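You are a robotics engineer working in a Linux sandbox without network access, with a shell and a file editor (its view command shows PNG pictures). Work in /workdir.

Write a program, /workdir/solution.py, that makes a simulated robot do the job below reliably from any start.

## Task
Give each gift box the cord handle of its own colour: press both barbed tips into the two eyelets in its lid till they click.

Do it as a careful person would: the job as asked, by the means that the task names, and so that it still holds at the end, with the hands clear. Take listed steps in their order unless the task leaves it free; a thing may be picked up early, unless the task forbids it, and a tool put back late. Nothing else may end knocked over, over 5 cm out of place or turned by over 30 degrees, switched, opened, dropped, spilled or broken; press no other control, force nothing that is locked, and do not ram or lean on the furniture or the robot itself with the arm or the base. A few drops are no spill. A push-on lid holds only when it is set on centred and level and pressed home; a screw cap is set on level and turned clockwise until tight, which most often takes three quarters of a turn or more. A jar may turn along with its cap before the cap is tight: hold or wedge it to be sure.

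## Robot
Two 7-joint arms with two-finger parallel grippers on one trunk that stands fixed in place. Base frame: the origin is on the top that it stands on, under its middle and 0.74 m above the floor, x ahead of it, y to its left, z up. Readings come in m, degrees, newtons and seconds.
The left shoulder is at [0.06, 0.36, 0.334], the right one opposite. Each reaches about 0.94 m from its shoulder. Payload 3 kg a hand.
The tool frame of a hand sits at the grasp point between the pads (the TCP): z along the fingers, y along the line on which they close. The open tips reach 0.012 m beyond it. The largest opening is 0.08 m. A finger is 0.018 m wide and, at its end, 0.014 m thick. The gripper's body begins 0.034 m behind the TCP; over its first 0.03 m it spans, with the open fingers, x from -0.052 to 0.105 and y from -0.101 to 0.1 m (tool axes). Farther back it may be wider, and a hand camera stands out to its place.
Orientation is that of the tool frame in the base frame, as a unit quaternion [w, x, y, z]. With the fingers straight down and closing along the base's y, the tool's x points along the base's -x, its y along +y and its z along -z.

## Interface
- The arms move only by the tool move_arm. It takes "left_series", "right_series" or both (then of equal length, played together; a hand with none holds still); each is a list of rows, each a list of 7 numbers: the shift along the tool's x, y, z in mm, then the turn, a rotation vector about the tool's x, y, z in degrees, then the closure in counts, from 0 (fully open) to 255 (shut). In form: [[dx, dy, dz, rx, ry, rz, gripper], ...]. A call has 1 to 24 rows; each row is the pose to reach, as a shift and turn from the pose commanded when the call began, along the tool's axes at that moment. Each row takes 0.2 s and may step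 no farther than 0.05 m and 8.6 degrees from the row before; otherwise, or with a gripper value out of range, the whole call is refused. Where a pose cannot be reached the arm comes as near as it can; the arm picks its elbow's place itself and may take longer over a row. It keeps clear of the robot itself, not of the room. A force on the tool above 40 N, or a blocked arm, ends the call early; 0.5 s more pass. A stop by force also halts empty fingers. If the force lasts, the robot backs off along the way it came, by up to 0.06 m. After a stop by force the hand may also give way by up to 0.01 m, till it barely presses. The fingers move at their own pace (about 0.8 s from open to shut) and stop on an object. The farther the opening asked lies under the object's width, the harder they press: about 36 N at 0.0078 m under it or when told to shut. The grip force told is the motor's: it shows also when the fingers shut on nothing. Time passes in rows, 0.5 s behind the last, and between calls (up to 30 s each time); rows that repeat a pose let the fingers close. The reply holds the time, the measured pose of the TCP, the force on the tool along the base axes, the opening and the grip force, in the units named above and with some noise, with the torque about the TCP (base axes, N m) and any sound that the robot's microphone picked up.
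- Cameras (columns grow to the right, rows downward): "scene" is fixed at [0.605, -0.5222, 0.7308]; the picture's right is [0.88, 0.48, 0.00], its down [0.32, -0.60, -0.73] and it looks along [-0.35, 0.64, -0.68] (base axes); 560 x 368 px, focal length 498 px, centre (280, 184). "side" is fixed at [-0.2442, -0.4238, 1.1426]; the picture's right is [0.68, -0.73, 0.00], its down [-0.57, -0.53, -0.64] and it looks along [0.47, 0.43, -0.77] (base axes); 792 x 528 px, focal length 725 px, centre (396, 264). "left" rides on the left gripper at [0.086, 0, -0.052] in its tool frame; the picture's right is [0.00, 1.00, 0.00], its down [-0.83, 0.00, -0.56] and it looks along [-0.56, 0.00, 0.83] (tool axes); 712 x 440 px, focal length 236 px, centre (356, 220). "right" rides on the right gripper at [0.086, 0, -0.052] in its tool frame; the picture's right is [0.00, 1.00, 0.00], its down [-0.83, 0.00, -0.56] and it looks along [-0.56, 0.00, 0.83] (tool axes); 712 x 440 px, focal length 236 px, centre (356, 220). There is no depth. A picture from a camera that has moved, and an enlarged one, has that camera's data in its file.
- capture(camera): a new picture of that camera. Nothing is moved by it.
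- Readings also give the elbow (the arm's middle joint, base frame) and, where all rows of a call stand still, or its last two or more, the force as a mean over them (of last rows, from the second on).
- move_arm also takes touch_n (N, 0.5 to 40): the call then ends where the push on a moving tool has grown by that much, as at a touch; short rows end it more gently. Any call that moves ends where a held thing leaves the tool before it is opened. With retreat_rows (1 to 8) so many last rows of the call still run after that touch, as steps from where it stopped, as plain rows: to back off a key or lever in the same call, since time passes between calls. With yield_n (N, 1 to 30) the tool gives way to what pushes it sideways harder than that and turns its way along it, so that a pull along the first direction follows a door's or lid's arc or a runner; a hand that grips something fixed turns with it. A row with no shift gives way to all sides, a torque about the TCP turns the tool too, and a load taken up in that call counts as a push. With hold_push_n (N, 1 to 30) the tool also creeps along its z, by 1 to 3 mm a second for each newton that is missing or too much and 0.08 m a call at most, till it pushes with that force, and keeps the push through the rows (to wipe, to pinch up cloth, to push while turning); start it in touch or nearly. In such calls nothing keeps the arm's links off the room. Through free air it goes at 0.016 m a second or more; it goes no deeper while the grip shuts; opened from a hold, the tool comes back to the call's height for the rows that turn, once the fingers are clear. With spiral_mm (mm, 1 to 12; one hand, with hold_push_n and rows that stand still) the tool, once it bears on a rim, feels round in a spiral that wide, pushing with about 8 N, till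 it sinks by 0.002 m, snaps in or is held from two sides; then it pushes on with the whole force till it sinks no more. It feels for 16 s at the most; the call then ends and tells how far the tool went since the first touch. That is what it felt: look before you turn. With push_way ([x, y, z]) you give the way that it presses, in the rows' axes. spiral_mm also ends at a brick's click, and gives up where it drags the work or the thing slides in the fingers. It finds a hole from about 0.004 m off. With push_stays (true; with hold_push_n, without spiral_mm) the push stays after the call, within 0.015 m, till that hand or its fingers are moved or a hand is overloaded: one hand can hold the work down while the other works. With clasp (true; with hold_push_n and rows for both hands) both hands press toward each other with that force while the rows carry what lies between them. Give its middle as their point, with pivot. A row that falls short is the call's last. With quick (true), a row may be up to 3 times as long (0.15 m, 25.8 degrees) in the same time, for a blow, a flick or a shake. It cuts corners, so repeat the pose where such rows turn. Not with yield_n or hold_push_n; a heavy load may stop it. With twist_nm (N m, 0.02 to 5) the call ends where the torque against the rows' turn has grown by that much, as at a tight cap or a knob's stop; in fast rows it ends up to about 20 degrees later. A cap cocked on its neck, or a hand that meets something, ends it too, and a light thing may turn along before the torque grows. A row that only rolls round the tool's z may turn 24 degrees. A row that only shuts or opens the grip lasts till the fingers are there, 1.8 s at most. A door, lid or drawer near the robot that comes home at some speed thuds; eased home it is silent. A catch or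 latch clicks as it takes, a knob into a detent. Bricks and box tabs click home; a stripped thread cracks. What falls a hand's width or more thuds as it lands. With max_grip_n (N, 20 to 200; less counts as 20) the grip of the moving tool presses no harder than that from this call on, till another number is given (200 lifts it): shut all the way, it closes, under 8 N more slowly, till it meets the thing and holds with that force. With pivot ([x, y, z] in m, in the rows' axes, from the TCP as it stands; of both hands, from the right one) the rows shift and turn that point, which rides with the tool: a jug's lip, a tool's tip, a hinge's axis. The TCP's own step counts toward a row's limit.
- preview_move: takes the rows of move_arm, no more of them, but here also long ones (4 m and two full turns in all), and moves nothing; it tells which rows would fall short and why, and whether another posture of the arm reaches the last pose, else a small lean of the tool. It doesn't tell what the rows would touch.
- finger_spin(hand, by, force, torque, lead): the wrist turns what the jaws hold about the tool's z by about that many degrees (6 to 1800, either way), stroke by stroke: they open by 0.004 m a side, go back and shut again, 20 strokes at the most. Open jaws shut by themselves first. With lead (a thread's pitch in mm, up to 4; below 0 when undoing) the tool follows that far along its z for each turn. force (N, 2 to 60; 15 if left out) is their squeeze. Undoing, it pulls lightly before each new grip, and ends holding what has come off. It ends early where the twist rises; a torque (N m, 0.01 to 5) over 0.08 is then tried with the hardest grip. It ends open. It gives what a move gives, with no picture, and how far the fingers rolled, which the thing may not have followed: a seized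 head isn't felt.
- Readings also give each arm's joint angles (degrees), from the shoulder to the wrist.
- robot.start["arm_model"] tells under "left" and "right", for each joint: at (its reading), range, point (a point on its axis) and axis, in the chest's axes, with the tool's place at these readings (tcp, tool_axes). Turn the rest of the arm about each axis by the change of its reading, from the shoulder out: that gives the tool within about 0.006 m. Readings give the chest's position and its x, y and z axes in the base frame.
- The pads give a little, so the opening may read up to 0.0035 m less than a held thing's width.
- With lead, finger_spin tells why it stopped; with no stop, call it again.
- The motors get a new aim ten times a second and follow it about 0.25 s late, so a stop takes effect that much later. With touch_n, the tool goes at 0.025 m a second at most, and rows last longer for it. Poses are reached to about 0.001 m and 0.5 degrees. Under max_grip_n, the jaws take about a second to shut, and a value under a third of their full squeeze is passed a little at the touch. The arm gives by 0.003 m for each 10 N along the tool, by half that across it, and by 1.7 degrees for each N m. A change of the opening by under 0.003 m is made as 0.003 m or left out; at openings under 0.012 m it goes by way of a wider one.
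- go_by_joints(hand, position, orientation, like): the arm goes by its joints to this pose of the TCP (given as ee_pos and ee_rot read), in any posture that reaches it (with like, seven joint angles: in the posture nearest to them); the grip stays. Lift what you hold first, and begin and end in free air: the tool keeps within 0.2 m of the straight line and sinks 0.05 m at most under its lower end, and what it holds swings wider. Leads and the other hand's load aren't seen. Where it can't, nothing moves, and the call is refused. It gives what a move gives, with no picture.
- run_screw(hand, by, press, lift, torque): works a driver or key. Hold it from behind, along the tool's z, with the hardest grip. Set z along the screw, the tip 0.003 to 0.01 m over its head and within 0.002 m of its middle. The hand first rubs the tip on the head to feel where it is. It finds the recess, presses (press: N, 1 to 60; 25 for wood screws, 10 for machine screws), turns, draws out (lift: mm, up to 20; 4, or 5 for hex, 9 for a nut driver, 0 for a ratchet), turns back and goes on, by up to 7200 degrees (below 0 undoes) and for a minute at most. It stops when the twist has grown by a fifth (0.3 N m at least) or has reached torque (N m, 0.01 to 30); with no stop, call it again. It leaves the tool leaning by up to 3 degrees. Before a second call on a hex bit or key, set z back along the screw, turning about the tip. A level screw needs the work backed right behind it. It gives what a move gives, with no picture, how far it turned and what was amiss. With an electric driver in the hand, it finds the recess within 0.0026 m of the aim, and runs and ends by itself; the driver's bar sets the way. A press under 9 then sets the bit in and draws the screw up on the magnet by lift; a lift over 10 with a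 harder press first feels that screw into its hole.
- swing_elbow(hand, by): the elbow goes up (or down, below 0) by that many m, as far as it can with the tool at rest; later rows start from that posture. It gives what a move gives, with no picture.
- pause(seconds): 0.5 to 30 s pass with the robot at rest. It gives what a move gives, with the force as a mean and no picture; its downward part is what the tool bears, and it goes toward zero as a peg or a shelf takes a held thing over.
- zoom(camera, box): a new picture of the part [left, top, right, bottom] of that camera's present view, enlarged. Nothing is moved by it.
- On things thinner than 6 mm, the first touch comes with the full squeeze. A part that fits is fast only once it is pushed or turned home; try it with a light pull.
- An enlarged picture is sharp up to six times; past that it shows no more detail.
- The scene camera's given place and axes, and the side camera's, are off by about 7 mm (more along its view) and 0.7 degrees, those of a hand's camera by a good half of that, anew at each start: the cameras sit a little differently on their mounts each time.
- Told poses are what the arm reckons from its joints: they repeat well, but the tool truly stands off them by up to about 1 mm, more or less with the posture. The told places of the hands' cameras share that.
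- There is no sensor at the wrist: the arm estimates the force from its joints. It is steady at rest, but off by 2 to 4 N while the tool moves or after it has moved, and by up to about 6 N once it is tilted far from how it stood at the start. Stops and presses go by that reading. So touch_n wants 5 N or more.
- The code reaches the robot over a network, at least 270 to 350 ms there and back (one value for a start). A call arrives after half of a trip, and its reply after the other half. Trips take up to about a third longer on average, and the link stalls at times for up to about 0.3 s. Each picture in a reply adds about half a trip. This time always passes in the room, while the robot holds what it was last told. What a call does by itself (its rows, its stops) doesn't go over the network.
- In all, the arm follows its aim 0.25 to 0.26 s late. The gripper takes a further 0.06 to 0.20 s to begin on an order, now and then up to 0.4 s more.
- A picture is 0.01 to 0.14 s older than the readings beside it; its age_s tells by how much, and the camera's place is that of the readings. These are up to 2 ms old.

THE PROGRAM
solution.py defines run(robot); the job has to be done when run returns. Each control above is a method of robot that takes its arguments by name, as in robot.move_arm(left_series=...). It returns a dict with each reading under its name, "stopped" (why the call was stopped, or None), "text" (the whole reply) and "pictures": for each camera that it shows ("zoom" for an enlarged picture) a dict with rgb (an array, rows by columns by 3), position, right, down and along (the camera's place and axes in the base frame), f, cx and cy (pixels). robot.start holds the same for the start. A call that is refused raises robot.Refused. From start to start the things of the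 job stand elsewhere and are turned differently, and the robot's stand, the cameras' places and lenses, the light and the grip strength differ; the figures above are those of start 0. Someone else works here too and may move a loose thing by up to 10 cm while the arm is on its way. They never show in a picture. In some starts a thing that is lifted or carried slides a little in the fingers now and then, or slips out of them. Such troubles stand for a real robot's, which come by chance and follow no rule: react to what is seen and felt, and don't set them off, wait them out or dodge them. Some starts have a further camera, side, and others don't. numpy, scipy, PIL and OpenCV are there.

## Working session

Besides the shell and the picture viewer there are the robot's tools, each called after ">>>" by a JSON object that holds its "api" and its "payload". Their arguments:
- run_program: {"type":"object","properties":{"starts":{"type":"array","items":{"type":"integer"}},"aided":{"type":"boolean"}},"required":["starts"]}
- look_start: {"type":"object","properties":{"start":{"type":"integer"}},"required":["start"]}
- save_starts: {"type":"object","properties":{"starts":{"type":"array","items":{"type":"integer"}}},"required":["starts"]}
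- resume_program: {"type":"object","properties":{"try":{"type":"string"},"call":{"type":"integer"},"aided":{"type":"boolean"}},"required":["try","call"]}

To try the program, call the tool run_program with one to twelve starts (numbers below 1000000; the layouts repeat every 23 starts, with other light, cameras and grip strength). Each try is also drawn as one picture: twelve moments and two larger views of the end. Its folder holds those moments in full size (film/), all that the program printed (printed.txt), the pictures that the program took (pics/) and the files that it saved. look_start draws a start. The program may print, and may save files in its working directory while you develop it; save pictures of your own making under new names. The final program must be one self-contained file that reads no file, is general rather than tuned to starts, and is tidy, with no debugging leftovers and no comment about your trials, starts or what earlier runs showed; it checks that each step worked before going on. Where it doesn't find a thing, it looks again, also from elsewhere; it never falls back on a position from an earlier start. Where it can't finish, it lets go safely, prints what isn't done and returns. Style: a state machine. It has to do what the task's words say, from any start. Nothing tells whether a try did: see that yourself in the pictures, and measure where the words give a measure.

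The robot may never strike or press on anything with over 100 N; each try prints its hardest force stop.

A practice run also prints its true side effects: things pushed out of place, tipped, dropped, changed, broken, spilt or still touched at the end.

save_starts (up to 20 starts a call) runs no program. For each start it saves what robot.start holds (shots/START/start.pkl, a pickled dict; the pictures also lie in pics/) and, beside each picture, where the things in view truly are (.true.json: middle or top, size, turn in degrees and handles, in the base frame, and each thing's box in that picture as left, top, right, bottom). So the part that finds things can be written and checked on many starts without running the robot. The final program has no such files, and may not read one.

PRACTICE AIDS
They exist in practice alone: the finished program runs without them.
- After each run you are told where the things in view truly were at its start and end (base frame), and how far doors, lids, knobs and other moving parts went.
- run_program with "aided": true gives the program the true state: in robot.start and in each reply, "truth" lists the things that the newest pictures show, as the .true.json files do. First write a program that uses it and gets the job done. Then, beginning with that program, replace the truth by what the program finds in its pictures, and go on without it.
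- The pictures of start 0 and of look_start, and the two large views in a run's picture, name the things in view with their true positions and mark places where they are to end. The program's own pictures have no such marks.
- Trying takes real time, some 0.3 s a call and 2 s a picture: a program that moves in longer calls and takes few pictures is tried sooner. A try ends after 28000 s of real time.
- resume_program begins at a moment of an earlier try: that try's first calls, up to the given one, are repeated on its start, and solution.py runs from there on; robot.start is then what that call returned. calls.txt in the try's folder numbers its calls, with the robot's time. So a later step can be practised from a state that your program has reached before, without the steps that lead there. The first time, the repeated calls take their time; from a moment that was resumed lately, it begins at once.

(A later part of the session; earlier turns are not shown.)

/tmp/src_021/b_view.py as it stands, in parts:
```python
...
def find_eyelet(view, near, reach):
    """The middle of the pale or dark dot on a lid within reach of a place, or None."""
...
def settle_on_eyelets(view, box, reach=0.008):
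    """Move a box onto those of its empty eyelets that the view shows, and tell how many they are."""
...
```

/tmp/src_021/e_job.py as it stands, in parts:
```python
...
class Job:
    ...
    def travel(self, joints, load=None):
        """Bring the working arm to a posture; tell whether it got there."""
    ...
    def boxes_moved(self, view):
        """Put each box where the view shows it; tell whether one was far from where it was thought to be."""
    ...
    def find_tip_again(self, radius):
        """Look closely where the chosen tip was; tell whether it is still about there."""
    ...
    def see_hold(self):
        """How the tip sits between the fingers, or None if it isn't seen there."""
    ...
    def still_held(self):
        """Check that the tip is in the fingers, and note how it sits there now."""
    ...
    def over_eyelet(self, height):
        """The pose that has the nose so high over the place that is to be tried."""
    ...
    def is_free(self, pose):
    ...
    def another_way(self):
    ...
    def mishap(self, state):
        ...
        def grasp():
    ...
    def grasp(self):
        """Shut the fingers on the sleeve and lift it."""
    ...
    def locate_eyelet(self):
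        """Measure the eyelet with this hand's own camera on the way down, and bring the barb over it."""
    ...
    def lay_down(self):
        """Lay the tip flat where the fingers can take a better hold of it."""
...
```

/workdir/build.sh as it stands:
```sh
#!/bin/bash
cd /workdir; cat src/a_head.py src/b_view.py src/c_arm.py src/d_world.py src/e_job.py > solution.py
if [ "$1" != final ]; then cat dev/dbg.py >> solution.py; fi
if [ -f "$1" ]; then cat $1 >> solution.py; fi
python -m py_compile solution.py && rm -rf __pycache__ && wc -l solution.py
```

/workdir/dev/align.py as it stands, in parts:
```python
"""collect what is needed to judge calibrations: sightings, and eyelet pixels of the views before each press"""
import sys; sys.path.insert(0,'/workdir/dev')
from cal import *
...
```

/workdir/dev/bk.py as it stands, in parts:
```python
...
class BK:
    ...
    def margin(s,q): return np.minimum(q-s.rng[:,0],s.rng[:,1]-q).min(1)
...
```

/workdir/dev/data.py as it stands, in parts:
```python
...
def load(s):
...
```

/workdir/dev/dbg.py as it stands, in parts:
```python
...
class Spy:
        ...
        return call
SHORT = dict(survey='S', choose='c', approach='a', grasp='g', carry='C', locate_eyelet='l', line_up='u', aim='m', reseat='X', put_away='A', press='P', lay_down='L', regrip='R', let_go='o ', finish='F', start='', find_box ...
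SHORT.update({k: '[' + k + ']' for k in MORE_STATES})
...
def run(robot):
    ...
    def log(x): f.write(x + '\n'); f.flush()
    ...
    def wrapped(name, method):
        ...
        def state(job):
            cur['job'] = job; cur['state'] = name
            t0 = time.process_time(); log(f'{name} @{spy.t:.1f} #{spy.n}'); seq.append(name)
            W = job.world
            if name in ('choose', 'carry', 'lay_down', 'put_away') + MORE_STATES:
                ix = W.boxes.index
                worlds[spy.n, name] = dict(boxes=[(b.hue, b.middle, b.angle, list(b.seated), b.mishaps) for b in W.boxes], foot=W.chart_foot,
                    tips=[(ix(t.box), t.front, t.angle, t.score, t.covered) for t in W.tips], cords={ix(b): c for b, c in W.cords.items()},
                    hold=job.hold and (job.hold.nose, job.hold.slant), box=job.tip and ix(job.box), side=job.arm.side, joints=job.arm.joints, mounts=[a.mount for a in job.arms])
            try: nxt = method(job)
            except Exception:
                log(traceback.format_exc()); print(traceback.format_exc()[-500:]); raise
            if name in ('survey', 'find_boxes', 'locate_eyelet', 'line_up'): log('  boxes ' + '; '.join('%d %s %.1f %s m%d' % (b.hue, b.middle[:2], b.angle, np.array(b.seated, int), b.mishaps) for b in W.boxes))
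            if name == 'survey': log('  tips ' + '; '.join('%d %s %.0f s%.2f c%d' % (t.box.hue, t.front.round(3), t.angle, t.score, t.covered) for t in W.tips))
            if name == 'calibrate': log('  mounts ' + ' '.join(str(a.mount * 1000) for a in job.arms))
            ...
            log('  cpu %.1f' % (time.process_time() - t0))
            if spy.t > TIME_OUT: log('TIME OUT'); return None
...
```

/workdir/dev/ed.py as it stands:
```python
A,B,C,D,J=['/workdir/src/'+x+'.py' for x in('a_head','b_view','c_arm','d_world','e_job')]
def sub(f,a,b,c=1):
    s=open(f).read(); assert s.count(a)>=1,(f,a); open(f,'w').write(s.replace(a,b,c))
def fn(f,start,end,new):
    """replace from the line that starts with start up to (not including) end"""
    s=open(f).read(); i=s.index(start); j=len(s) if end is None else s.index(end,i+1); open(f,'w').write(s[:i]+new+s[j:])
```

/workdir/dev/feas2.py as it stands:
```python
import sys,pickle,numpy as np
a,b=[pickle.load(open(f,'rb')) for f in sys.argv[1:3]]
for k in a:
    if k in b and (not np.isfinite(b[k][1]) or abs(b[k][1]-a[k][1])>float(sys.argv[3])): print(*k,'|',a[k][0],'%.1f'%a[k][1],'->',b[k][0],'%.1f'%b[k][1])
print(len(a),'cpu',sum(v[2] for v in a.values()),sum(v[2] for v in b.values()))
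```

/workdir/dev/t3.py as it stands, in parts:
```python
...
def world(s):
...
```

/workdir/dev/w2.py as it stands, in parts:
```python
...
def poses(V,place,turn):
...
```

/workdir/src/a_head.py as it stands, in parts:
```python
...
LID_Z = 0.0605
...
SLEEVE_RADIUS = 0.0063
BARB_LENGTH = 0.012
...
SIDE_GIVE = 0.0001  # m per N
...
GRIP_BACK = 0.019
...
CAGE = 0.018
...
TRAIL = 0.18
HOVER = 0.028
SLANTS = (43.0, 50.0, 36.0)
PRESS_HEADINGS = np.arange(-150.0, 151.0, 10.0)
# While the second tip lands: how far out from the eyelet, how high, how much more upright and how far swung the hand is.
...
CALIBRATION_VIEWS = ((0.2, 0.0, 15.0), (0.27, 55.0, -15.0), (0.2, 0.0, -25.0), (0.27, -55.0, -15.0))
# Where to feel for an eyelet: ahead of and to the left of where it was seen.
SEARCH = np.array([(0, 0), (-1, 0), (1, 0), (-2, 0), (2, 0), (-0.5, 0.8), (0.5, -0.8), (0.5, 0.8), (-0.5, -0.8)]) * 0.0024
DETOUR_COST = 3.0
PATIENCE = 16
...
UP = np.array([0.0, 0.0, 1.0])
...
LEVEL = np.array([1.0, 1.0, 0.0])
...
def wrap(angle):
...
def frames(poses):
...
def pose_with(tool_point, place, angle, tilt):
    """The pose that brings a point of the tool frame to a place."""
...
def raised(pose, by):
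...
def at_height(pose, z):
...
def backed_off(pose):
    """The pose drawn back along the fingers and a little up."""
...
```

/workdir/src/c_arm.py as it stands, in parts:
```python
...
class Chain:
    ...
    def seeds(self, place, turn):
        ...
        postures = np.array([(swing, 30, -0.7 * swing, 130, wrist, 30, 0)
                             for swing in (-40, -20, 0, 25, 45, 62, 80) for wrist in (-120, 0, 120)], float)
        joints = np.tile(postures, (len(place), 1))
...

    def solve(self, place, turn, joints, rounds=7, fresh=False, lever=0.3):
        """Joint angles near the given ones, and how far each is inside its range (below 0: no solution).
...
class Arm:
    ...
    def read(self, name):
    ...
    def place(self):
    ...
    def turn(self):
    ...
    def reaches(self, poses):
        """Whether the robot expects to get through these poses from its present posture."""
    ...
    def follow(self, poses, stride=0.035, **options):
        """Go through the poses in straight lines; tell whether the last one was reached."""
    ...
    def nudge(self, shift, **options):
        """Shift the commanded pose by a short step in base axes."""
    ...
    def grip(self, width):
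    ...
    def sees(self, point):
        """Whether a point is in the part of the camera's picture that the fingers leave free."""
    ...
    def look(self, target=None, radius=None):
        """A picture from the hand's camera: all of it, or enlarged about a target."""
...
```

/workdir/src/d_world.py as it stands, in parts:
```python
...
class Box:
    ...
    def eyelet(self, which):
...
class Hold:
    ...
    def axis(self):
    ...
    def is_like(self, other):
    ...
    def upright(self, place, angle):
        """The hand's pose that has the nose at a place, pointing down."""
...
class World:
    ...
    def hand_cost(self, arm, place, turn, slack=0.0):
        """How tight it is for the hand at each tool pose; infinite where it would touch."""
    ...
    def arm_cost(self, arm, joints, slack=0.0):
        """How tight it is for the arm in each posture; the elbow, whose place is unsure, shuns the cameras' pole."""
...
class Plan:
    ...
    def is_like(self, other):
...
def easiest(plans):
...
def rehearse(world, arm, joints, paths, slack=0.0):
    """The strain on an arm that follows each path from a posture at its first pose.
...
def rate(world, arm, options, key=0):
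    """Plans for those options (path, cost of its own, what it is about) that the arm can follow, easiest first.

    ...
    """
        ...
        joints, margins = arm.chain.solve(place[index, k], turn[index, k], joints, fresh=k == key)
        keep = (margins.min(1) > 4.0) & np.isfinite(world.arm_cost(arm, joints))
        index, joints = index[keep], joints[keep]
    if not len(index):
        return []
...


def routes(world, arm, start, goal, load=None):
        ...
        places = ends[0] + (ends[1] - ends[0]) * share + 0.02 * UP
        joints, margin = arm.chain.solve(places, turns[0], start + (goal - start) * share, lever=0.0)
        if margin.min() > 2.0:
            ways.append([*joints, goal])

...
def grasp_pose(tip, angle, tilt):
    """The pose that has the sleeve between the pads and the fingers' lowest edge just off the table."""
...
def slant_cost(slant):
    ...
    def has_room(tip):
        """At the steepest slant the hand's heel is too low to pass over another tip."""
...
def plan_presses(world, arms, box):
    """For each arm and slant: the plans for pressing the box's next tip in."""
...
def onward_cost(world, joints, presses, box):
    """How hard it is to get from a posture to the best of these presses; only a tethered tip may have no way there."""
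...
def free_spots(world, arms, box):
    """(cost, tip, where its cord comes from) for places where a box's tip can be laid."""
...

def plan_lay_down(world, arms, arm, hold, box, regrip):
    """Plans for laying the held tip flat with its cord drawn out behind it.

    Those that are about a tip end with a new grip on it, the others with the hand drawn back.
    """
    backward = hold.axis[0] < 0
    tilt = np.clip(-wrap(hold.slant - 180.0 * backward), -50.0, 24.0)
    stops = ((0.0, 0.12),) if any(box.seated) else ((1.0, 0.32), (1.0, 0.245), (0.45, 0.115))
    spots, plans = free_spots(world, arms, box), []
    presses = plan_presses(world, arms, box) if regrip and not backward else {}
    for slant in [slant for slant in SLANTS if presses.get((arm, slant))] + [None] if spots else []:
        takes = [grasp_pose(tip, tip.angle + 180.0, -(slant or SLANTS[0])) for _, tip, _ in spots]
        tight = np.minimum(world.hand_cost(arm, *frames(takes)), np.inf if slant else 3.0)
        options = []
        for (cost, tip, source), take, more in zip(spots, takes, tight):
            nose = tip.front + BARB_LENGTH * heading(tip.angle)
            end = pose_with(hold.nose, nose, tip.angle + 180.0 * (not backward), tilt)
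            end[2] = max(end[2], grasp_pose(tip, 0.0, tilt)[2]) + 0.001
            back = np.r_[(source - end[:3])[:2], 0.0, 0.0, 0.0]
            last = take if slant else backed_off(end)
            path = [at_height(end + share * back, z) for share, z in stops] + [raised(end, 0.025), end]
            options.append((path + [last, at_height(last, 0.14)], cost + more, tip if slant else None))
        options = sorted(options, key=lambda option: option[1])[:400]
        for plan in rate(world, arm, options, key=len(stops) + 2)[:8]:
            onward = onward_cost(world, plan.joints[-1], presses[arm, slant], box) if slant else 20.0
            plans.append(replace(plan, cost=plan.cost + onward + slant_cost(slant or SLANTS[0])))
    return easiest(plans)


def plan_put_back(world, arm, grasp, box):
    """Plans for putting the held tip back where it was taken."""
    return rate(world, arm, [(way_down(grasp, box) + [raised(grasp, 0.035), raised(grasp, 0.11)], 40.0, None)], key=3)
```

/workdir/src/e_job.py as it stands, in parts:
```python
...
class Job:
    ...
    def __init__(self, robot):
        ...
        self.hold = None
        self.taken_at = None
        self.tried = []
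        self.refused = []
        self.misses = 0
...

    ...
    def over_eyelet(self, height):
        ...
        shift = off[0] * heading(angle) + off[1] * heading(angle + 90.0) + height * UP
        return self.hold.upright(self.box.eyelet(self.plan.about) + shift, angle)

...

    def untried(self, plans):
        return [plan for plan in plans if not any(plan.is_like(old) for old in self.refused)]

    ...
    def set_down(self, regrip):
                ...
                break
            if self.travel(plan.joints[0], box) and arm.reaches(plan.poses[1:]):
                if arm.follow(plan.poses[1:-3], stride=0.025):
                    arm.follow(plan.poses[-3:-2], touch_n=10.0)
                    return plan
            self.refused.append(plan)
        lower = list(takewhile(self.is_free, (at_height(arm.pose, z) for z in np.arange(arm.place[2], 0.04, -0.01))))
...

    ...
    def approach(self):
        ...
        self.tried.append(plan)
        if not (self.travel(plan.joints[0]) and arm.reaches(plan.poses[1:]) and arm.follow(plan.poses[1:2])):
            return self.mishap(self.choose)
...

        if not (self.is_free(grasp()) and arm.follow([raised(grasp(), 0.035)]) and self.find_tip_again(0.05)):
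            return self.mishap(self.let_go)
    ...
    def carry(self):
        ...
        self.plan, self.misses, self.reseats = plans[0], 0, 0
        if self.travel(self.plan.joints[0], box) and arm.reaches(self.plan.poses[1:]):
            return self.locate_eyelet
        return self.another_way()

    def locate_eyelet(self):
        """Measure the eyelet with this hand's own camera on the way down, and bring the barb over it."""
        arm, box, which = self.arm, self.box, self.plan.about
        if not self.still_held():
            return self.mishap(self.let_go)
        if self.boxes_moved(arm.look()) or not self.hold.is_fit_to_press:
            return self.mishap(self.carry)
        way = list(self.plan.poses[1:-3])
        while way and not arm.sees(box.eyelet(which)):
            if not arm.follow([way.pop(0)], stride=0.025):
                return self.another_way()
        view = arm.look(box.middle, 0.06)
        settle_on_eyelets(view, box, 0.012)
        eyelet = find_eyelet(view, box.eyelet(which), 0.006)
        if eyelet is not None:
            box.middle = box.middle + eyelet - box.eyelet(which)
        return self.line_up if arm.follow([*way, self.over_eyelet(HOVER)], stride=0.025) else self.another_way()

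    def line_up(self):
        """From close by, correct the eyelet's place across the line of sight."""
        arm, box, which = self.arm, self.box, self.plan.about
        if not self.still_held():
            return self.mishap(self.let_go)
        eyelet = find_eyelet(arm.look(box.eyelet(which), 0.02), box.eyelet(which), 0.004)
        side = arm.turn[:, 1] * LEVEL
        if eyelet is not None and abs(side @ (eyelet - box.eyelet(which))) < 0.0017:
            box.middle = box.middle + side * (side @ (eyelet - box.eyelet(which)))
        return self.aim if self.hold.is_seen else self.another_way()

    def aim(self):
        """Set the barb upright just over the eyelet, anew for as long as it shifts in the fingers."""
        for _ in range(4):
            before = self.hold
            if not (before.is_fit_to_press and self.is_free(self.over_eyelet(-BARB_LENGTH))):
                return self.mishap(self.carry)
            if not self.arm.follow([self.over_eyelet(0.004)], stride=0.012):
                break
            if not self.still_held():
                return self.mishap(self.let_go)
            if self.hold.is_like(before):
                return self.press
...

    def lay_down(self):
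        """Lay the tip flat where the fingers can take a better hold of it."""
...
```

```bash
cd /workdir && rm -rf /tmp/s2 && cp -r src /tmp/s2 && sed -i 's/for swing in (-40, -20, 0, 25, 45, 62, 80)/for swing in range(-48, 85, 12)/' /tmp/s2/c_arm.py && rm -rf /tmp/s3 && cp -r src /tmp/s3 && sed -i 's/for wrist in (-120, 0, 120)/for wrist in (-130, -45, 45, 130)/' /tmp/s3/c_arm.py && export OMP_NUM_THREADS=1; (python dev/feas.py /tmp/s2 /tmp/f_2.pkl runs/021_* & python dev/feas.py /tmp/s3 /tmp/f_3.pkl runs/021_*; wait); python dev/feas2.py /tmp/f_new.pkl /tmp/f_2.pkl 0.7; echo; python dev/feas2.py /tmp/f_new.pkl /tmp/f_3.pkl 0.7
```

```text
021_start23 41 carry -78 0 | r40 7.9 -> r60 5.2
021_start23 254 carry 130 1 | l-30 30.7 -> l-40 3.8
021_start23 268 carry 130 1 | l-30 19.4 -> l-40 4.7
021_start23 274 choose 130 1 | [] inf -> [] inf
021_start23 277 choose 130 1 | [] inf -> [] inf
021_start24 29 choose 127 0 | l0 5.4 -> l-36 4.4
021_start24 128 carry 127 0 | l-60 4.9 -> l-60 5.7
021_start24 255 choose -75 1 | r-14 5.5 -> r-14 4.7
021_start25 78 carry 125 1 | l30 11.1 -> l-40 3.4
021_start25 121 carry -18 0 | l-60 3.9 -> l70 4.9
021_start25 240 carry -72 1 | r30 5.2 -> r30 3.0
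021_start26 229 carry -78 1 | r0 3.1 -> r0 2.4
021_start27 80 carry 132 1 | l-40 4.5 -> l-50 1.9
021_start28 29 choose 138 0 | r-36 13.1 -> r-36 10.9
021_start28 115 carry 138 0 | r-50 11.1 -> r-50 9.1
021_start28 140 choose 138 1 | l24 8.5 -> l24 7.4
021_start28 168 carry 138 1 | [] inf -> [] inf
021_start28 179 carry 138 1 | [] inf -> l-40 4.8
021_start29 89 carry -85 1 | r40 6.8 -> r40 2.6
021_start29 237 carry -25 1 | l10 8.8 -> l-30 6.1
021_start30 88 carry -80 1 | r40 4.4 -> r40 3.6
021_start30 126 carry -20 0 | [] inf -> [] inf
021_start30 177 carry -20 1 | r10 16.1 -> r20 16.8
021_start33 250 carry -78 1 | r0 5.0 -> r-20 4.1
021_start34 41 carry 123 0 | r70 4.3 -> r70 3.6
021_start34 209 carry 123 0 | l-60 2.7 -> l-30 4.0
021_start34 258 carry 123 1 | l-40 4.8 -> l-40 4.1
021_start34 443 choose -70 1 | [] inf -> [] inf
021_start77 158 carry -79 0 | r50 16.8 -> r40 15.2
021_start77 236 carry -79 0 | [] inf -> r40 15.1
021_start77 397 carry -22 0 | r-50 9.7 -> r-50 7.3
021_start77 427 choose -22 1 | l-14 6.7 -> l-14 6.0
021_start77 449 choose -22 1 | l-14 6.8 -> l-14 6.0
021_start77 471 carry -22 1 | r30 8.1 -> r30 7.4
021_start77 513 carry -79 1 | r40 5.3 -> r40 4.3
169 cpu 206.26814079284668 260.2725019454956

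021_start23 254 carry 130 1 | l-30 30.7 -> l-20 8.0
021_start23 268 carry 130 1 | l-30 19.4 -> l-20 9.0
021_start23 274 choose 130 1 | [] inf -> [] inf
021_start23 277 choose 130 1 | [] inf -> [] inf
021_start24 255 choose -75 1 | r-14 5.5 -> r-14 4.7
021_start25 78 carry 125 1 | l30 11.1 -> l-20 4.6
021_start25 240 carry -72 1 | r30 5.2 -> r30 3.2
021_start28 168 carry 138 1 | [] inf -> [] inf
021_start28 179 carry 138 1 | [] inf -> l-40 10.4
021_start29 89 carry -85 1 | r40 6.8 -> r20 5.9
021_start30 126 carry -20 0 | [] inf -> [] inf
021_start33 88 carry 127 1 | l0 4.5 -> l-20 2.7
021_start34 443 choose -70 1 | [] inf -> [] inf
021_start77 158 carry -79 0 | r50 16.8 -> r50 12.1
021_start77 236 carry -79 0 | [] inf -> r40 15.4
169 cpu 206.26814079284668 221.982093334198
```

```bash
cd /workdir && cat > /tmp/e.py <<'E'
import sys; sys.path.insert(0,'/workdir/dev')
from ed import *
sub(C,'for swing in (-40, -20, 0, 25, 45, 62, 80) for wrist in (-120, 0, 120)','for swing in range(-48, 85, 12) for wrist in (-130, -45, 45, 130)')
sub(D,'''        keep = (margins.min(1) > 4.0) & np.isfinite(world.arm_cost(arm, joints))
        index, joints = index[keep], joints[keep]
''','''        keep = np.flatnonzero(margins.min(1) > 4.0)
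        keep = keep[np.unique(np.c_[index[keep], np.round(joints[keep] / 8.0)], return_index=True, axis=0)[1]]
        index, joints = index[keep], joints[keep]
''')
E
python /tmp/e.py; rm -rf /tmp/s3; cp -r src /tmp/s3; sed -i 's/range(-48, 85, 12)/range(-56, 89, 8)/; s/(-130, -45, 45, 130)/(-120, 0, 120)/' /tmp/s3/c_arm.py;  export OMP_NUM_THREADS=1; (python dev/feas.py src /tmp/f_4.pkl runs/021_* & python dev/feas.py /tmp/s3 /tmp/f_3.pkl runs/021_*; wait); python dev/feas2.py /tmp/f_2.pkl /tmp/f_4.pkl 0.6; echo; python dev/feas2.py /tmp/f_2.pkl /tmp/f_3.pkl 0.6
```

```text
021_start23 274 choose 130 1 | [] inf -> [] inf
021_start23 277 choose 130 1 | [] inf -> [] inf
021_start25 29 choose -72 0 | r-43 3.3 -> r-43 3.9
021_start28 168 carry 138 1 | [] inf -> [] inf
021_start30 126 carry -20 0 | [] inf -> [] inf
021_start33 88 carry 127 1 | l10 4.3 -> l-20 2.7
021_start34 443 choose -70 1 | [] inf -> [] inf
021_start77 29 choose -79 0 | r-14 10.3 -> r-14 9.7
021_start77 158 carry -79 0 | r40 15.2 -> r50 12.2
021_start77 236 carry -79 0 | r40 15.1 -> r40 14.0
169 cpu 260.2725019454956 297.02574372291565

021_start23 254 carry 130 1 | l-40 3.8 -> l-30 3.0
021_start23 274 choose 130 1 | [] inf -> [] inf
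021_start23 277 choose 130 1 | [] inf -> [] inf
021_start24 29 choose 127 0 | l-36 4.4 -> l-36 2.6
021_start24 128 carry 127 0 | l-60 5.7 -> l-60 4.1
021_start26 191 carry -78 0 | r60 2.6 -> r40 5.6
021_start28 29 choose -88 0 | l-36 4.3 -> l-36 5.0
021_start28 29 choose -32 0 | l-42 12.8 -> l-42 12.1
021_start28 29 choose 138 0 | r-36 10.9 -> r-36 10.1
021_start28 115 carry 138 0 | r-50 9.1 -> r-50 8.1
021_start28 168 carry 138 1 | [] inf -> [] inf
021_start28 179 carry 138 1 | l-40 4.8 -> l-40 3.7
021_start29 237 carry -25 1 | l-30 6.1 -> l-30 4.4
021_start30 126 carry -20 0 | [] inf -> l-10 6.8
021_start30 177 carry -20 1 | r20 16.8 -> r10 3.7
021_start32 29 choose -80 0 | r-43 2.3 -> r-50 3.1
021_start32 29 choose -19 0 | l0 6.3 -> l0 7.0
021_start32 32 choose -80 0 | r-43 2.3 -> r-50 3.1
021_start32 32 choose -19 0 | l0 6.3 -> l0 7.0
021_start32 215 carry -80 0 | r60 2.4 -> r-70 5.6
021_start33 88 carry 127 1 | l10 4.3 -> l-20 3.5
021_start33 250 carry -78 1 | r-20 4.1 -> r-10 3.5
021_start34 41 carry 123 0 | r70 3.6 -> r70 4.3
021_start34 443 choose -70 1 | [] inf -> [] inf
021_start77 79 carry 130 1 | r-60 6.3 -> r-30 5.6
021_start77 158 carry -79 0 | r40 15.2 -> r40 10.1
021_start77 236 carry -79 0 | r40 15.1 -> r40 9.7
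021_start77 397 carry -22 0 | r-50 7.3 -> r-50 6.5
169 cpu 260.2725019454956 332.6012399196625
```

```bash
cd /workdir && cat > /tmp/e.py <<'E'
import sys; sys.path.insert(0,'/workdir/dev')
from ed import *
sub(C,'for swing in range(-48, 85, 12) for wrist in (-130, -45, 45, 130)','for swing in range(-56, 89, 8) for wrist in (-120, 0, 120)')
sub(D,'joints, margin = arm.chain.solve(places, turns[0], start + (goal - start) * share, lever=0.0)\n        if margin.min() > 2.0:','joints, margins = arm.chain.solve(places, turns[0], start + (goal - start) * share, lever=0.0)\n        if margins.min() > 2.0:')
# lay-down with the nose a little up
fn(D,'def plan_lay_down(','def plan_put_back(','''def plan_lay_down(world, arms, arm, hold, box, regrip):
    """Plans for laying the held tip flat, or with its barb a little up, and its cord drawn out behind it.

    Those that are about a tip end with a new grip on it, the others with the hand drawn back.
    """
    backward = hold.axis[0] < 0
    flat = -wrap(hold.slant - 180.0 * backward)
    tilts = {np.clip(flat - up, -50.0, 24.0): up / 15.0 for up in ((0.0,) if backward else (BARB_UP, 0.0))}
    gripped = hold.nose - (BARB_LENGTH + GRIP_BACK) * hold.axis
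    stops = ((0.0, 0.12),) if any(box.seated) else ((1.0, 0.32), (1.0, 0.245), (0.45, 0.115))
    spots, plans = free_spots(world, arms, box), []
    presses = plan_presses(world, arms, box) if regrip and not backward else {}
    for slant in [slant for slant in SLANTS if presses.get((arm, slant))] + [None] if spots else []:
        takes = [grasp_pose(tip, tip.angle + 180.0, -(slant or SLANTS[0])) for _, tip, _ in spots]
        tight = np.minimum(world.hand_cost(arm, *frames(takes)), np.inf if slant else 3.0)
        options = []
        for ((cost, tip, source), take, more), tilt in product(zip(spots, takes, tight), tilts):
            end = pose_with(gripped, take[:3] * LEVEL + SLEEVE_RADIUS * UP, take[3] - 180.0 * backward, tilt)
            end[2] = max(end[2], grasp_pose(tip, 0.0, tilt)[2]) + 0.001
            back = np.r_[(source - end[:3])[:2], 0.0, 0.0, 0.0]
            last = take if slant else backed_off(end)
            path = [at_height(end + share * back, z) for share, z in stops] + [raised(end, 0.025), end]
            options.append((path + [last, at_height(last, 0.14)], cost + more + tilts[tilt], tip if slant else None))
        options = sorted(options, key=lambda option: option[1])[:400]
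        for plan in rate(world, arm, options, key=len(stops) + 2)[:8]:
            onward = onward_cost(world, plan.joints[-1], presses[arm, slant], box) if slant else 20.0
            plans.append(replace(plan, cost=plan.cost + onward + slant_cost(slant or SLANTS[0])))
    return easiest(plans)


''')
sub(A,'HOVER = 0.028\n','HOVER = 0.028\nBARB_UP = 22.0\n')

sub(J,'''        self.taken_at = None
''','''        self.taken_at = None
        self.eyelet = None
''')
sub(J,"return self.hold.upright(self.box.eyelet(self.plan.about) + shift, angle)","return self.hold.upright(self.eyelet + shift, angle)")
sub(J,'''    def untried(self, plans):''','''    def has_room(self, poses, slack=0.0):
        """Whether the arm, from the posture that it has now, keeps off its limits and the room on this way."""
        arm = self.arm
        return np.isfinite(rehearse(self.world, arm, arm.joints[None], np.array([[arm.pose, *poses]]), slack)[1][0])

    def set_out(self, plan, load=None):
        """Go to a plan's first pose; tell whether the rest of it can be followed from there."""
        rest = plan.poses[1:]
        return self.travel(plan.joints[0], load) and self.has_room(rest, 0.004) and self.arm.reaches(rest)

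    def glide(self, poses, **options):
        """Go through the poses for as long as there is room for the arm; tell whether the last was reached."""
        return all(self.has_room([pose], 0.012) and self.arm.follow([pose], **options) for pose in poses)

    def sight_eyelet(self, view):
        """Note where a view shows the eyelet, at the height that the lid is taken to have."""
        seen = find_eyelet(view, self.eyelet, 0.008)
        self.eyelet = self.eyelet if seen is None else seen

    def untried(self, plans):''')
sub(J,'''            if self.travel(plan.joints[0], box) and arm.reaches(plan.poses[1:]):
                if arm.follow(plan.poses[1:-3], stride=0.025):
                    arm.follow(plan.poses[-3:-2], touch_n=10.0)
                    return plan
''','''            if self.set_out(plan, box) and self.glide(plan.poses[1:-3], stride=0.025):
                arm.follow(plan.poses[-3:-2], touch_n=10.0)
                return plan
''')
sub(J,"if not (self.travel(plan.joints[0]) and arm.reaches(plan.poses[1:]) and arm.follow(plan.poses[1:2])):","if not (self.set_out(plan) and arm.follow(plan.poses[1:2])):")
sub(J,"if not (self.is_free(grasp()) and arm.follow([raised(grasp(), 0.035)]) and self.find_tip_again(0.05)):","if not (self.is_free(grasp()) and self.glide([raised(grasp(), 0.035)]) and self.find_tip_again(0.05)):")
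sub(J,'''        if self.travel(self.plan.joints[0], box) and arm.reaches(self.plan.poses[1:]):
            return self.locate_eyelet
        return self.another_way()
''','''        return self.locate_eyelet if self.set_out(self.plan, box) else self.another_way()
''')
fn(J,'    def locate_eyelet(self):','    def lay_down(self):','''    def locate_eyelet(self):
        """Measure the eyelet with this hand's own camera on the way down, and bring the barb over it."""
        arm, box, which = self.arm, self.box, self.plan.about
        if not self.still_held():
            return self.mishap(self.let_go)
        if self.boxes_moved(arm.look()) or not self.hold.is_fit_to_press:
            return self.mishap(self.carry)
        way = list(self.plan.poses[1:-3])
        while way and not arm.sees(box.eyelet(which)):
            if not self.glide([way.pop(0)], stride=0.025):
                return self.another_way()
        view = arm.look(box.middle, 0.06)
        settle_on_eyelets(view, box, 0.012)
        self.eyelet = box.eyelet(which)
        self.sight_eyelet(view)
        return self.line_up if self.glide([*way, self.over_eyelet(HOVER)], stride=0.025) else self.another_way()

    def line_up(self):
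        """From close by, correct the eyelet's place across the line of sight."""
        arm = self.arm
        if not self.still_held():
            return self.mishap(self.let_go)
        seen, side = find_eyelet(arm.look(self.eyelet, 0.02), self.eyelet, 0.004), arm.turn[:, 1] * LEVEL
        if seen is not None and abs(side @ (seen - self.eyelet)) < 0.0017:
            self.eyelet = self.eyelet + side * (side @ (seen - self.eyelet))
        return self.aim if self.hold.is_seen else self.another_way()

    def aim(self):
        """Set the barb upright just over the eyelet, anew for as long as it shifts in the fingers."""
        for _ in range(4):
            before, seat = self.hold, self.over_eyelet(-BARB_LENGTH)
            if not (before.is_fit_to_press and self.is_free(seat)):
                return self.mishap(self.carry)
            if not (self.has_room([seat], 0.008) and self.arm.follow([self.over_eyelet(AIM_HEIGHT)], stride=0.012)):
                break
            if not self.still_held():
                return self.mishap(self.let_go)
            if self.hold.is_like(before):
                return self.press
        return self.another_way()

    def press(self):
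        """Push down in short steps till the barb clicks.

        The arm's give tells how hard it bears. The lid stops the barb dead; in the eyelet it sinks on under the load.
        """
        arm = self.arm
        top, at_rest = arm.place[2], arm.read("wrist_force")
        height = top + (arm.turn @ self.hold.nose)[2] - self.eyelet[2]
        asked, gone, give, sunk, inside = 0.0, 0.0, 0.0, 0.0, False
        for step in (0.006, *[0.002] * 3, *[0.003] * 6):
            free = arm.nudge(SIDE_GIVE * (arm.read("wrist_force") - at_rest) * LEVEL * inside - step * UP)
            advance = top - arm.place[2] - gone
            sunk += advance * (give > 0.001)
            asked, gone, give = asked + step, gone + advance, give + step - advance
            inside = gone - height > (0.001 if sunk > 0.0008 else 0.0055)
            if "snap" in arm.reply["text"]:
                arm.nudge(-0.0025 * UP)
                arm.nudge(max(asked + 0.0015 - (top - arm.place[2]), 0.0) * UP)
                self.box.seated[self.plan.about] = True
                return self.let_go
            if not free or give > (0.0075 + 0.001 * self.reseats if inside else 0.0034) or gone - height > 0.015:
                break
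        if inside and give > 0.002 and self.reseats < 3 and arm.holds:
            arm.nudge((give - 0.001) * UP)
            return self.reseat
        arm.nudge((asked + max(AIM_HEIGHT - height, 0.0)) * UP)
        self.misses += 1
        self.felt_lid = self.eyelet[2] + height - gone
        if inside or self.misses == len(SEARCH) or abs(self.felt_lid - LID_Z) > 0.0055:
            return self.mishap(self.put_away)
        return self.look_again if self.misses == 1 else self.aim

    def look_again(self):
        """After a miss, measure the eyelet anew from straight above, at the height where the lid was felt."""
        self.eyelet = np.r_[self.eyelet[:2], self.felt_lid]
        if self.glide([self.over_eyelet(0.06)], stride=0.02):
            self.sight_eyelet(self.arm.look(self.eyelet, 0.03))
        return self.line_up if self.glide([self.over_eyelet(HOVER)], stride=0.02) else self.another_way()

    def reseat(self):
        """With the barb part way in, let the tip stand free, and take hold of it as it stands."""
        arm = self.arm
        self.reseats += 1
        arm.grip(CAGE)
        standing = self.see_hold()
        if standing is not None:
            self.eyelet = self.eyelet + arm.turn[:, 1] * LEVEL * (standing.nose[1] - self.hold.nose[1])
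        arm.follow([self.over_eyelet(-0.007)], stride=0.012)
        arm.grip(0.0)
        return self.press if arm.holds else self.mishap(self.let_go)

''')
sub(J,'''        self.eyelet = None
''','''        self.eyelet = None
        self.felt_lid = LID_Z
''')
sub(A,'HOVER = 0.028\n','HOVER = 0.028\nAIM_HEIGHT = 0.005\n')
fn(A,'# Where to feel for an eyelet','DETOUR_COST','''# Where to feel for an eyelet, try after try: ahead of and to the left of where it was seen.
SEARCH = 0.0024 * np.array([(0, 0), (0, 0), (-1, 0), (1, 0), (-2, 0), (2, 0),
                            (-0.5, 0.8), (0.5, -0.8), (0.5, 0.8), (-0.5, -0.8)])
''')
sub('/workdir/dev/dbg.py',"recover='!')","recover='!', look_again='k')")
sub('/workdir/dev/dbg.py',"            if name == 'survey': log('  tips '","""            if name in ('locate_eyelet', 'line_up', 'look_again', 'reseat', 'press') and job.eyelet is not None: log('  eyelet %s felt %.4f' % (job.eyelet, job.felt_lid))
            if name == 'survey': log('  tips '""")
E
python /tmp/e.py && ./build.sh && cat dev/press2.py && python dev/press2.py runs/021_start34 runs/021_start24 | head -60
```

```text
1745 solution.py
import sys,re,glob,numpy as np
np.set_printoptions(precision=1,suppress=True,linewidth=200)
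rows=[]
for run in sys.argv[1:]:
    L=open(f'/workdir/runs/{run}/log.txt').read().split('\n'); on=False; z=0; prev=''; cur=''
    for l in L:
        if not l.startswith(' ') and l:
            if on: rows.append((run,n,prev,l.split()[0],np.array(o),click))
            prev,cur=cur,l.split()[0]
            on=l.startswith('press'); o=[(0,0)]; top=z; asked=0; click=False; k=0; n=l.split('#')[-1]; continue
        m=re.search(r'move_arm . n(\d+) \[([^\]]*)\] -> \[([^\]]*)\] F \[([^\]]*)\]',l)
        if m:
            z=float(m[3].split()[2])*1000
            if on and not click:
                r=np.array(m[2].split(),float)
                if r[2]>0 and r[0]>0:
                    asked+=(6,2,2,3,3,3,3,3)[k]; k+=1
                    if 'snap' in l: click=True
                    else: o.append((asked-(top-z),top-z))
for run,n,prev,nxt,o,click in rows:
    g=np.maximum.accumulate(o[:,0]); gone=o[:,1]
    # travel after give first exceeded 1 mm, measured from step ends
    i=np.argmax(g>1.0) if (g>1).any() else len(g)-1
    print('%s %s %s click=%d next=%s soft %.1f'%(run[4:],n,prev[:3],click,nxt[:3],gone[-1]-gone[i]),' '.join('%.1f:%.1f'%(b,a) for a,b in o[1:]))Traceback (most recent call last):
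  File "/workdir/dev/press2.py", line 5, in <module>
    L=open(f'/workdir/runs/{run}/log.txt').read().split('\n'); on=False; z=0; prev=''; cur=''
      ~~~~^^^^^^^^^^^^^^^^^^^^^^^^^^^^^^^^
FileNotFoundError: [Errno 2] No such file or directory: '/workdir/runs/runs/021_start34/log.txt'
```

```bash
cd /workdir && python dev/press2.py $(ls runs | grep "^02") | awk '{print}' | grep -v "click=0 next=aim" | sort -k7 -n | head -40; echo; python dev/press2.py $(ls runs | grep "^02") | grep "click=0" | sort -k7 -n | tail -32
```

```text
start2 126 res click=1 next=let soft 0.0 0.1:5.9
start3 123 aim click=1 next=let soft 0.0 6.0:0.0 7.2:0.8 9.3:0.7 11.1:1.9
start31 340 res click=1 next=let soft 0.0 1.1:4.9
start34 339 aim click=0 next=res soft 0.0 5.9:0.1 7.6:0.4 7.8:2.2 7.8:5.2 7.8:8.2
start34 99 aim click=0 next=put soft 0.0 4.6:1.4 4.6:3.4
start77 212 aim click=0 next=put soft 0.0 0.9:5.1
start24 303 res click=1 next=let soft 0.1 0.5:5.5 0.6:7.4
start34 491 res click=0 next=res soft 0.1 0.3:5.7 0.3:7.7 0.4:9.6
start34 482 res click=0 next=res soft 0.2 1.5:4.5 1.6:6.4 1.6:8.4 1.7:11.3
start34 471 aim click=0 next=res soft 0.3 6.2:-0.2 8.2:-0.2 8.4:1.6 8.5:4.5 8.6:7.4 8.7:10.3
start8 310 res click=1 next=let soft 0.4 0.2:5.8 0.6:7.4
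start10 217 res click=1 next=let soft 0.6 0.2:5.8 0.8:7.2
start10 209 res click=0 next=res soft 0.7 0.5:5.5 0.9:7.1 1.2:8.8
start3 247 res click=1 next=let soft 0.7 0.5:5.5 1.2:6.8
start8 302 res click=0 next=res soft 0.9 0.6:5.4 0.8:7.2 1.5:8.5
start27 232 aim click=1 next=let soft 1.0 5.9:0.1 7.3:0.7 9.0:1.0 10.6:2.4 11.6:4.4
start28 302 aim click=1 next=let soft 1.3 6.2:-0.2 7.5:0.5 9.5:0.5 10.9:2.1 12.2:3.8
start9 94 aim click=1 next=let soft 1.3 6.1:-0.1 7.0:1.0 9.7:0.3 10.7:2.3 12.0:4.0
start32 191 aim click=1 next=let soft 1.4 6.1:-0.1 7.1:0.9 9.6:0.4 10.7:2.3 12.1:3.9
start6 54 aim click=1 next=let soft 1.4 6.5:-0.5 7.9:0.1 10.0:0.0 11.6:1.4 13.0:3.0
start77 94 aim click=1 next=let soft 1.4 5.1:0.9 7.1:0.9 9.6:0.4 11.0:2.0 12.4:3.6
start27 192 aim click=1 next=let soft 1.5 6.5:-0.5 8.3:-0.3 9.4:0.6 12.6:0.4 13.6:2.4 15.1:3.9
start34 136 aim click=1 next=let soft 1.5 6.2:-0.2 7.2:0.8 9.7:0.3 10.6:2.4 12.1:3.9
start30 240 aim click=1 next=let soft 1.6 5.8:0.2 7.7:0.3 9.9:0.1 11.2:1.8 12.8:3.2
start25 53 aim click=1 next=let soft 1.7 6.2:-0.2 7.3:0.7 9.7:0.3 11.1:1.9 12.8:3.2
start25 96 aim click=1 next=let soft 2.3 6.5:-0.5 7.7:0.3 9.0:1.0 11.4:1.6 12.7:3.3 13.7:5.3
start31 207 aim click=1 next=let soft 2.4 6.2:-0.2 8.0:0.0 9.2:0.8 11.9:1.1 13.1:2.9 14.3:4.7
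start24 242 aim click=1 next=let soft 3.2 5.7:0.3 7.3:0.7 8.4:1.6 10.2:2.8 11.6:4.4
start3 198 aim click=1 next=let soft 3.3 5.7:0.3 7.3:0.7 8.5:1.5 10.8:2.2 11.8:4.2
start2 195 aim click=1 next=let soft 3.4 6.5:-0.5 7.6:0.4 8.5:1.5 10.9:2.1 11.9:4.1
start24 66 aim click=1 next=let soft 3.4 6.1:-0.1 7.4:0.6 8.9:1.1 11.1:1.9 12.3:3.7
start6 236 aim click=1 next=let soft 3.4 5.8:0.2 7.1:0.9 8.2:1.8 10.6:2.4 11.6:4.4
start10 88 aim click=1 next=let soft 3.5 5.8:0.2 7.2:0.8 8.4:1.6 11.2:1.8 11.9:4.1
start11 126 aim click=1 next=let soft 3.5 6.3:-0.3 7.6:0.4 8.8:1.2 11.1:1.9 12.3:3.7
start34 271 aim click=1 next=let soft 3.5 6.0:0.0 7.3:0.7 8.5:1.5 11.0:2.0 12.0:4.0
start11 251 aim click=1 next=let soft 3.6 5.8:0.2 7.1:0.9 8.5:1.5 10.8:2.2 12.1:3.9
start28 265 aim click=1 next=let soft 3.6 5.4:0.6 7.1:0.9 8.5:1.5 10.7:2.3 12.1:3.9
start3 87 aim click=1 next=let soft 3.6 5.4:0.6 7.4:0.6 8.1:1.9 10.5:2.5 11.7:4.3
start6 128 aim click=1 next=let soft 3.6 6.1:-0.1 7.5:0.5 8.6:1.4 11.2:1.8 12.2:3.8
start9 226 aim click=1 next=let soft 3.6 5.7:0.3 7.1:0.9 8.4:1.6 10.8:2.2 12.0:4.0

start34 332 aim click=0 next=aim soft 0.1 6.3:-0.3 6.7:1.3 6.8:3.2 6.8:6.2
start34 491 res click=0 next=res soft 0.1 0.3:5.7 0.3:7.7 0.4:9.6
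start34 53 aim click=0 next=aim soft 0.1 5.2:0.8 5.5:2.5 5.6:4.4
start34 65 aim click=0 next=aim soft 0.1 5.6:0.4 5.8:2.2 5.9:4.1
start34 83 aim click=0 next=aim soft 0.1 4.6:1.4 4.7:3.3
start34 88 aim click=0 next=aim soft 0.1 4.7:1.3 4.8:3.2
start4 181 aim click=0 next=aim soft 0.1 4.9:1.1 4.9:3.1 5.0:5.0
start4 187 aim click=0 next=aim soft 0.1 5.4:0.6 5.4:2.6 5.5:4.5
start5 108 aim click=0 next=aim soft 0.1 5.8:0.2 5.9:2.1 6.0:4.0
start5 114 aim click=0 next=aim soft 0.1 4.6:1.4 4.7:3.3
start5 125 aim click=0 next=aim soft 0.1 6.1:-0.1 6.2:1.8 6.3:3.7
start5 131 aim click=0 next=aim soft 0.1 5.4:0.6 5.7:2.3 5.8:4.2
start7 264 aim click=0 next=aim soft 0.1 5.1:0.9 5.1:2.9 5.2:4.8
start7 270 aim click=0 next=aim soft 0.1 4.7:1.3 4.8:3.2
start7 275 aim click=0 next=aim soft 0.1 4.6:1.4 4.7:3.3
start7 280 aim click=0 next=aim soft 0.1 4.9:1.1 5.0:3.0 5.0:5.0
start77 206 aim click=0 next=aim soft 0.1 5.2:0.8 5.2:2.8 5.3:4.7
start34 482 res click=0 next=res soft 0.2 1.5:4.5 1.6:6.4 1.6:8.4 1.7:11.3
start34 77 aim click=0 next=aim soft 0.2 5.1:0.9 5.2:2.8 5.4:4.6
start5 103 aim click=0 next=aim soft 0.2 4.6:1.4 4.8:3.2
start34 471 aim click=0 next=res soft 0.3 6.2:-0.2 8.2:-0.2 8.4:1.6 8.5:4.5 8.6:7.4 8.7:10.3
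start7 291 aim click=0 next=aim soft 0.3 4.7:1.3 4.9:3.1 5.0:5.0
start34 93 aim click=0 next=aim soft 0.4 4.7:1.3 4.9:3.1 5.1:4.9
start10 209 res click=0 next=res soft 0.7 0.5:5.5 0.9:7.1 1.2:8.8
start8 302 res click=0 next=res soft 0.9 0.6:5.4 0.8:7.2 1.5:8.5
start77 196 aim click=0 next=aim soft 1.6 5.0:1.0 5.1:2.9 6.7:3.3
start10 197 aim click=0 next=res soft 4.4 6.3:-0.3 7.5:0.5 8.3:1.7 10.7:2.3 11.6:4.4 12.2:6.8 12.7:9.3
start31 329 aim click=0 next=res soft 4.6 5.6:0.4 6.8:1.2 8.7:1.3 9.9:3.1 10.9:5.1 11.4:7.6
start3 235 aim click=0 next=res soft 5.5 5.9:0.1 6.3:1.7 8.0:2.0 10.3:2.7 10.8:5.2 11.5:7.5 11.8:10.2
start8 290 aim click=0 next=res soft 5.9 5.7:0.3 6.7:1.3 7.7:2.3 10.7:2.3 11.5:4.5 12.2:6.8 12.6:9.4
start2 114 aim click=0 next=res soft 7.7 6.3:-0.3 6.6:1.4 7.1:2.9 11.4:1.6 12.3:3.7 13.1:5.9 14.3:7.7
start24 291 aim click=0 next=res soft 9.3 4.9:1.1 6.6:1.4 7.3:2.7 9.8:3.2 11.4:4.6 14.0:5.0 14.2:7.8
```

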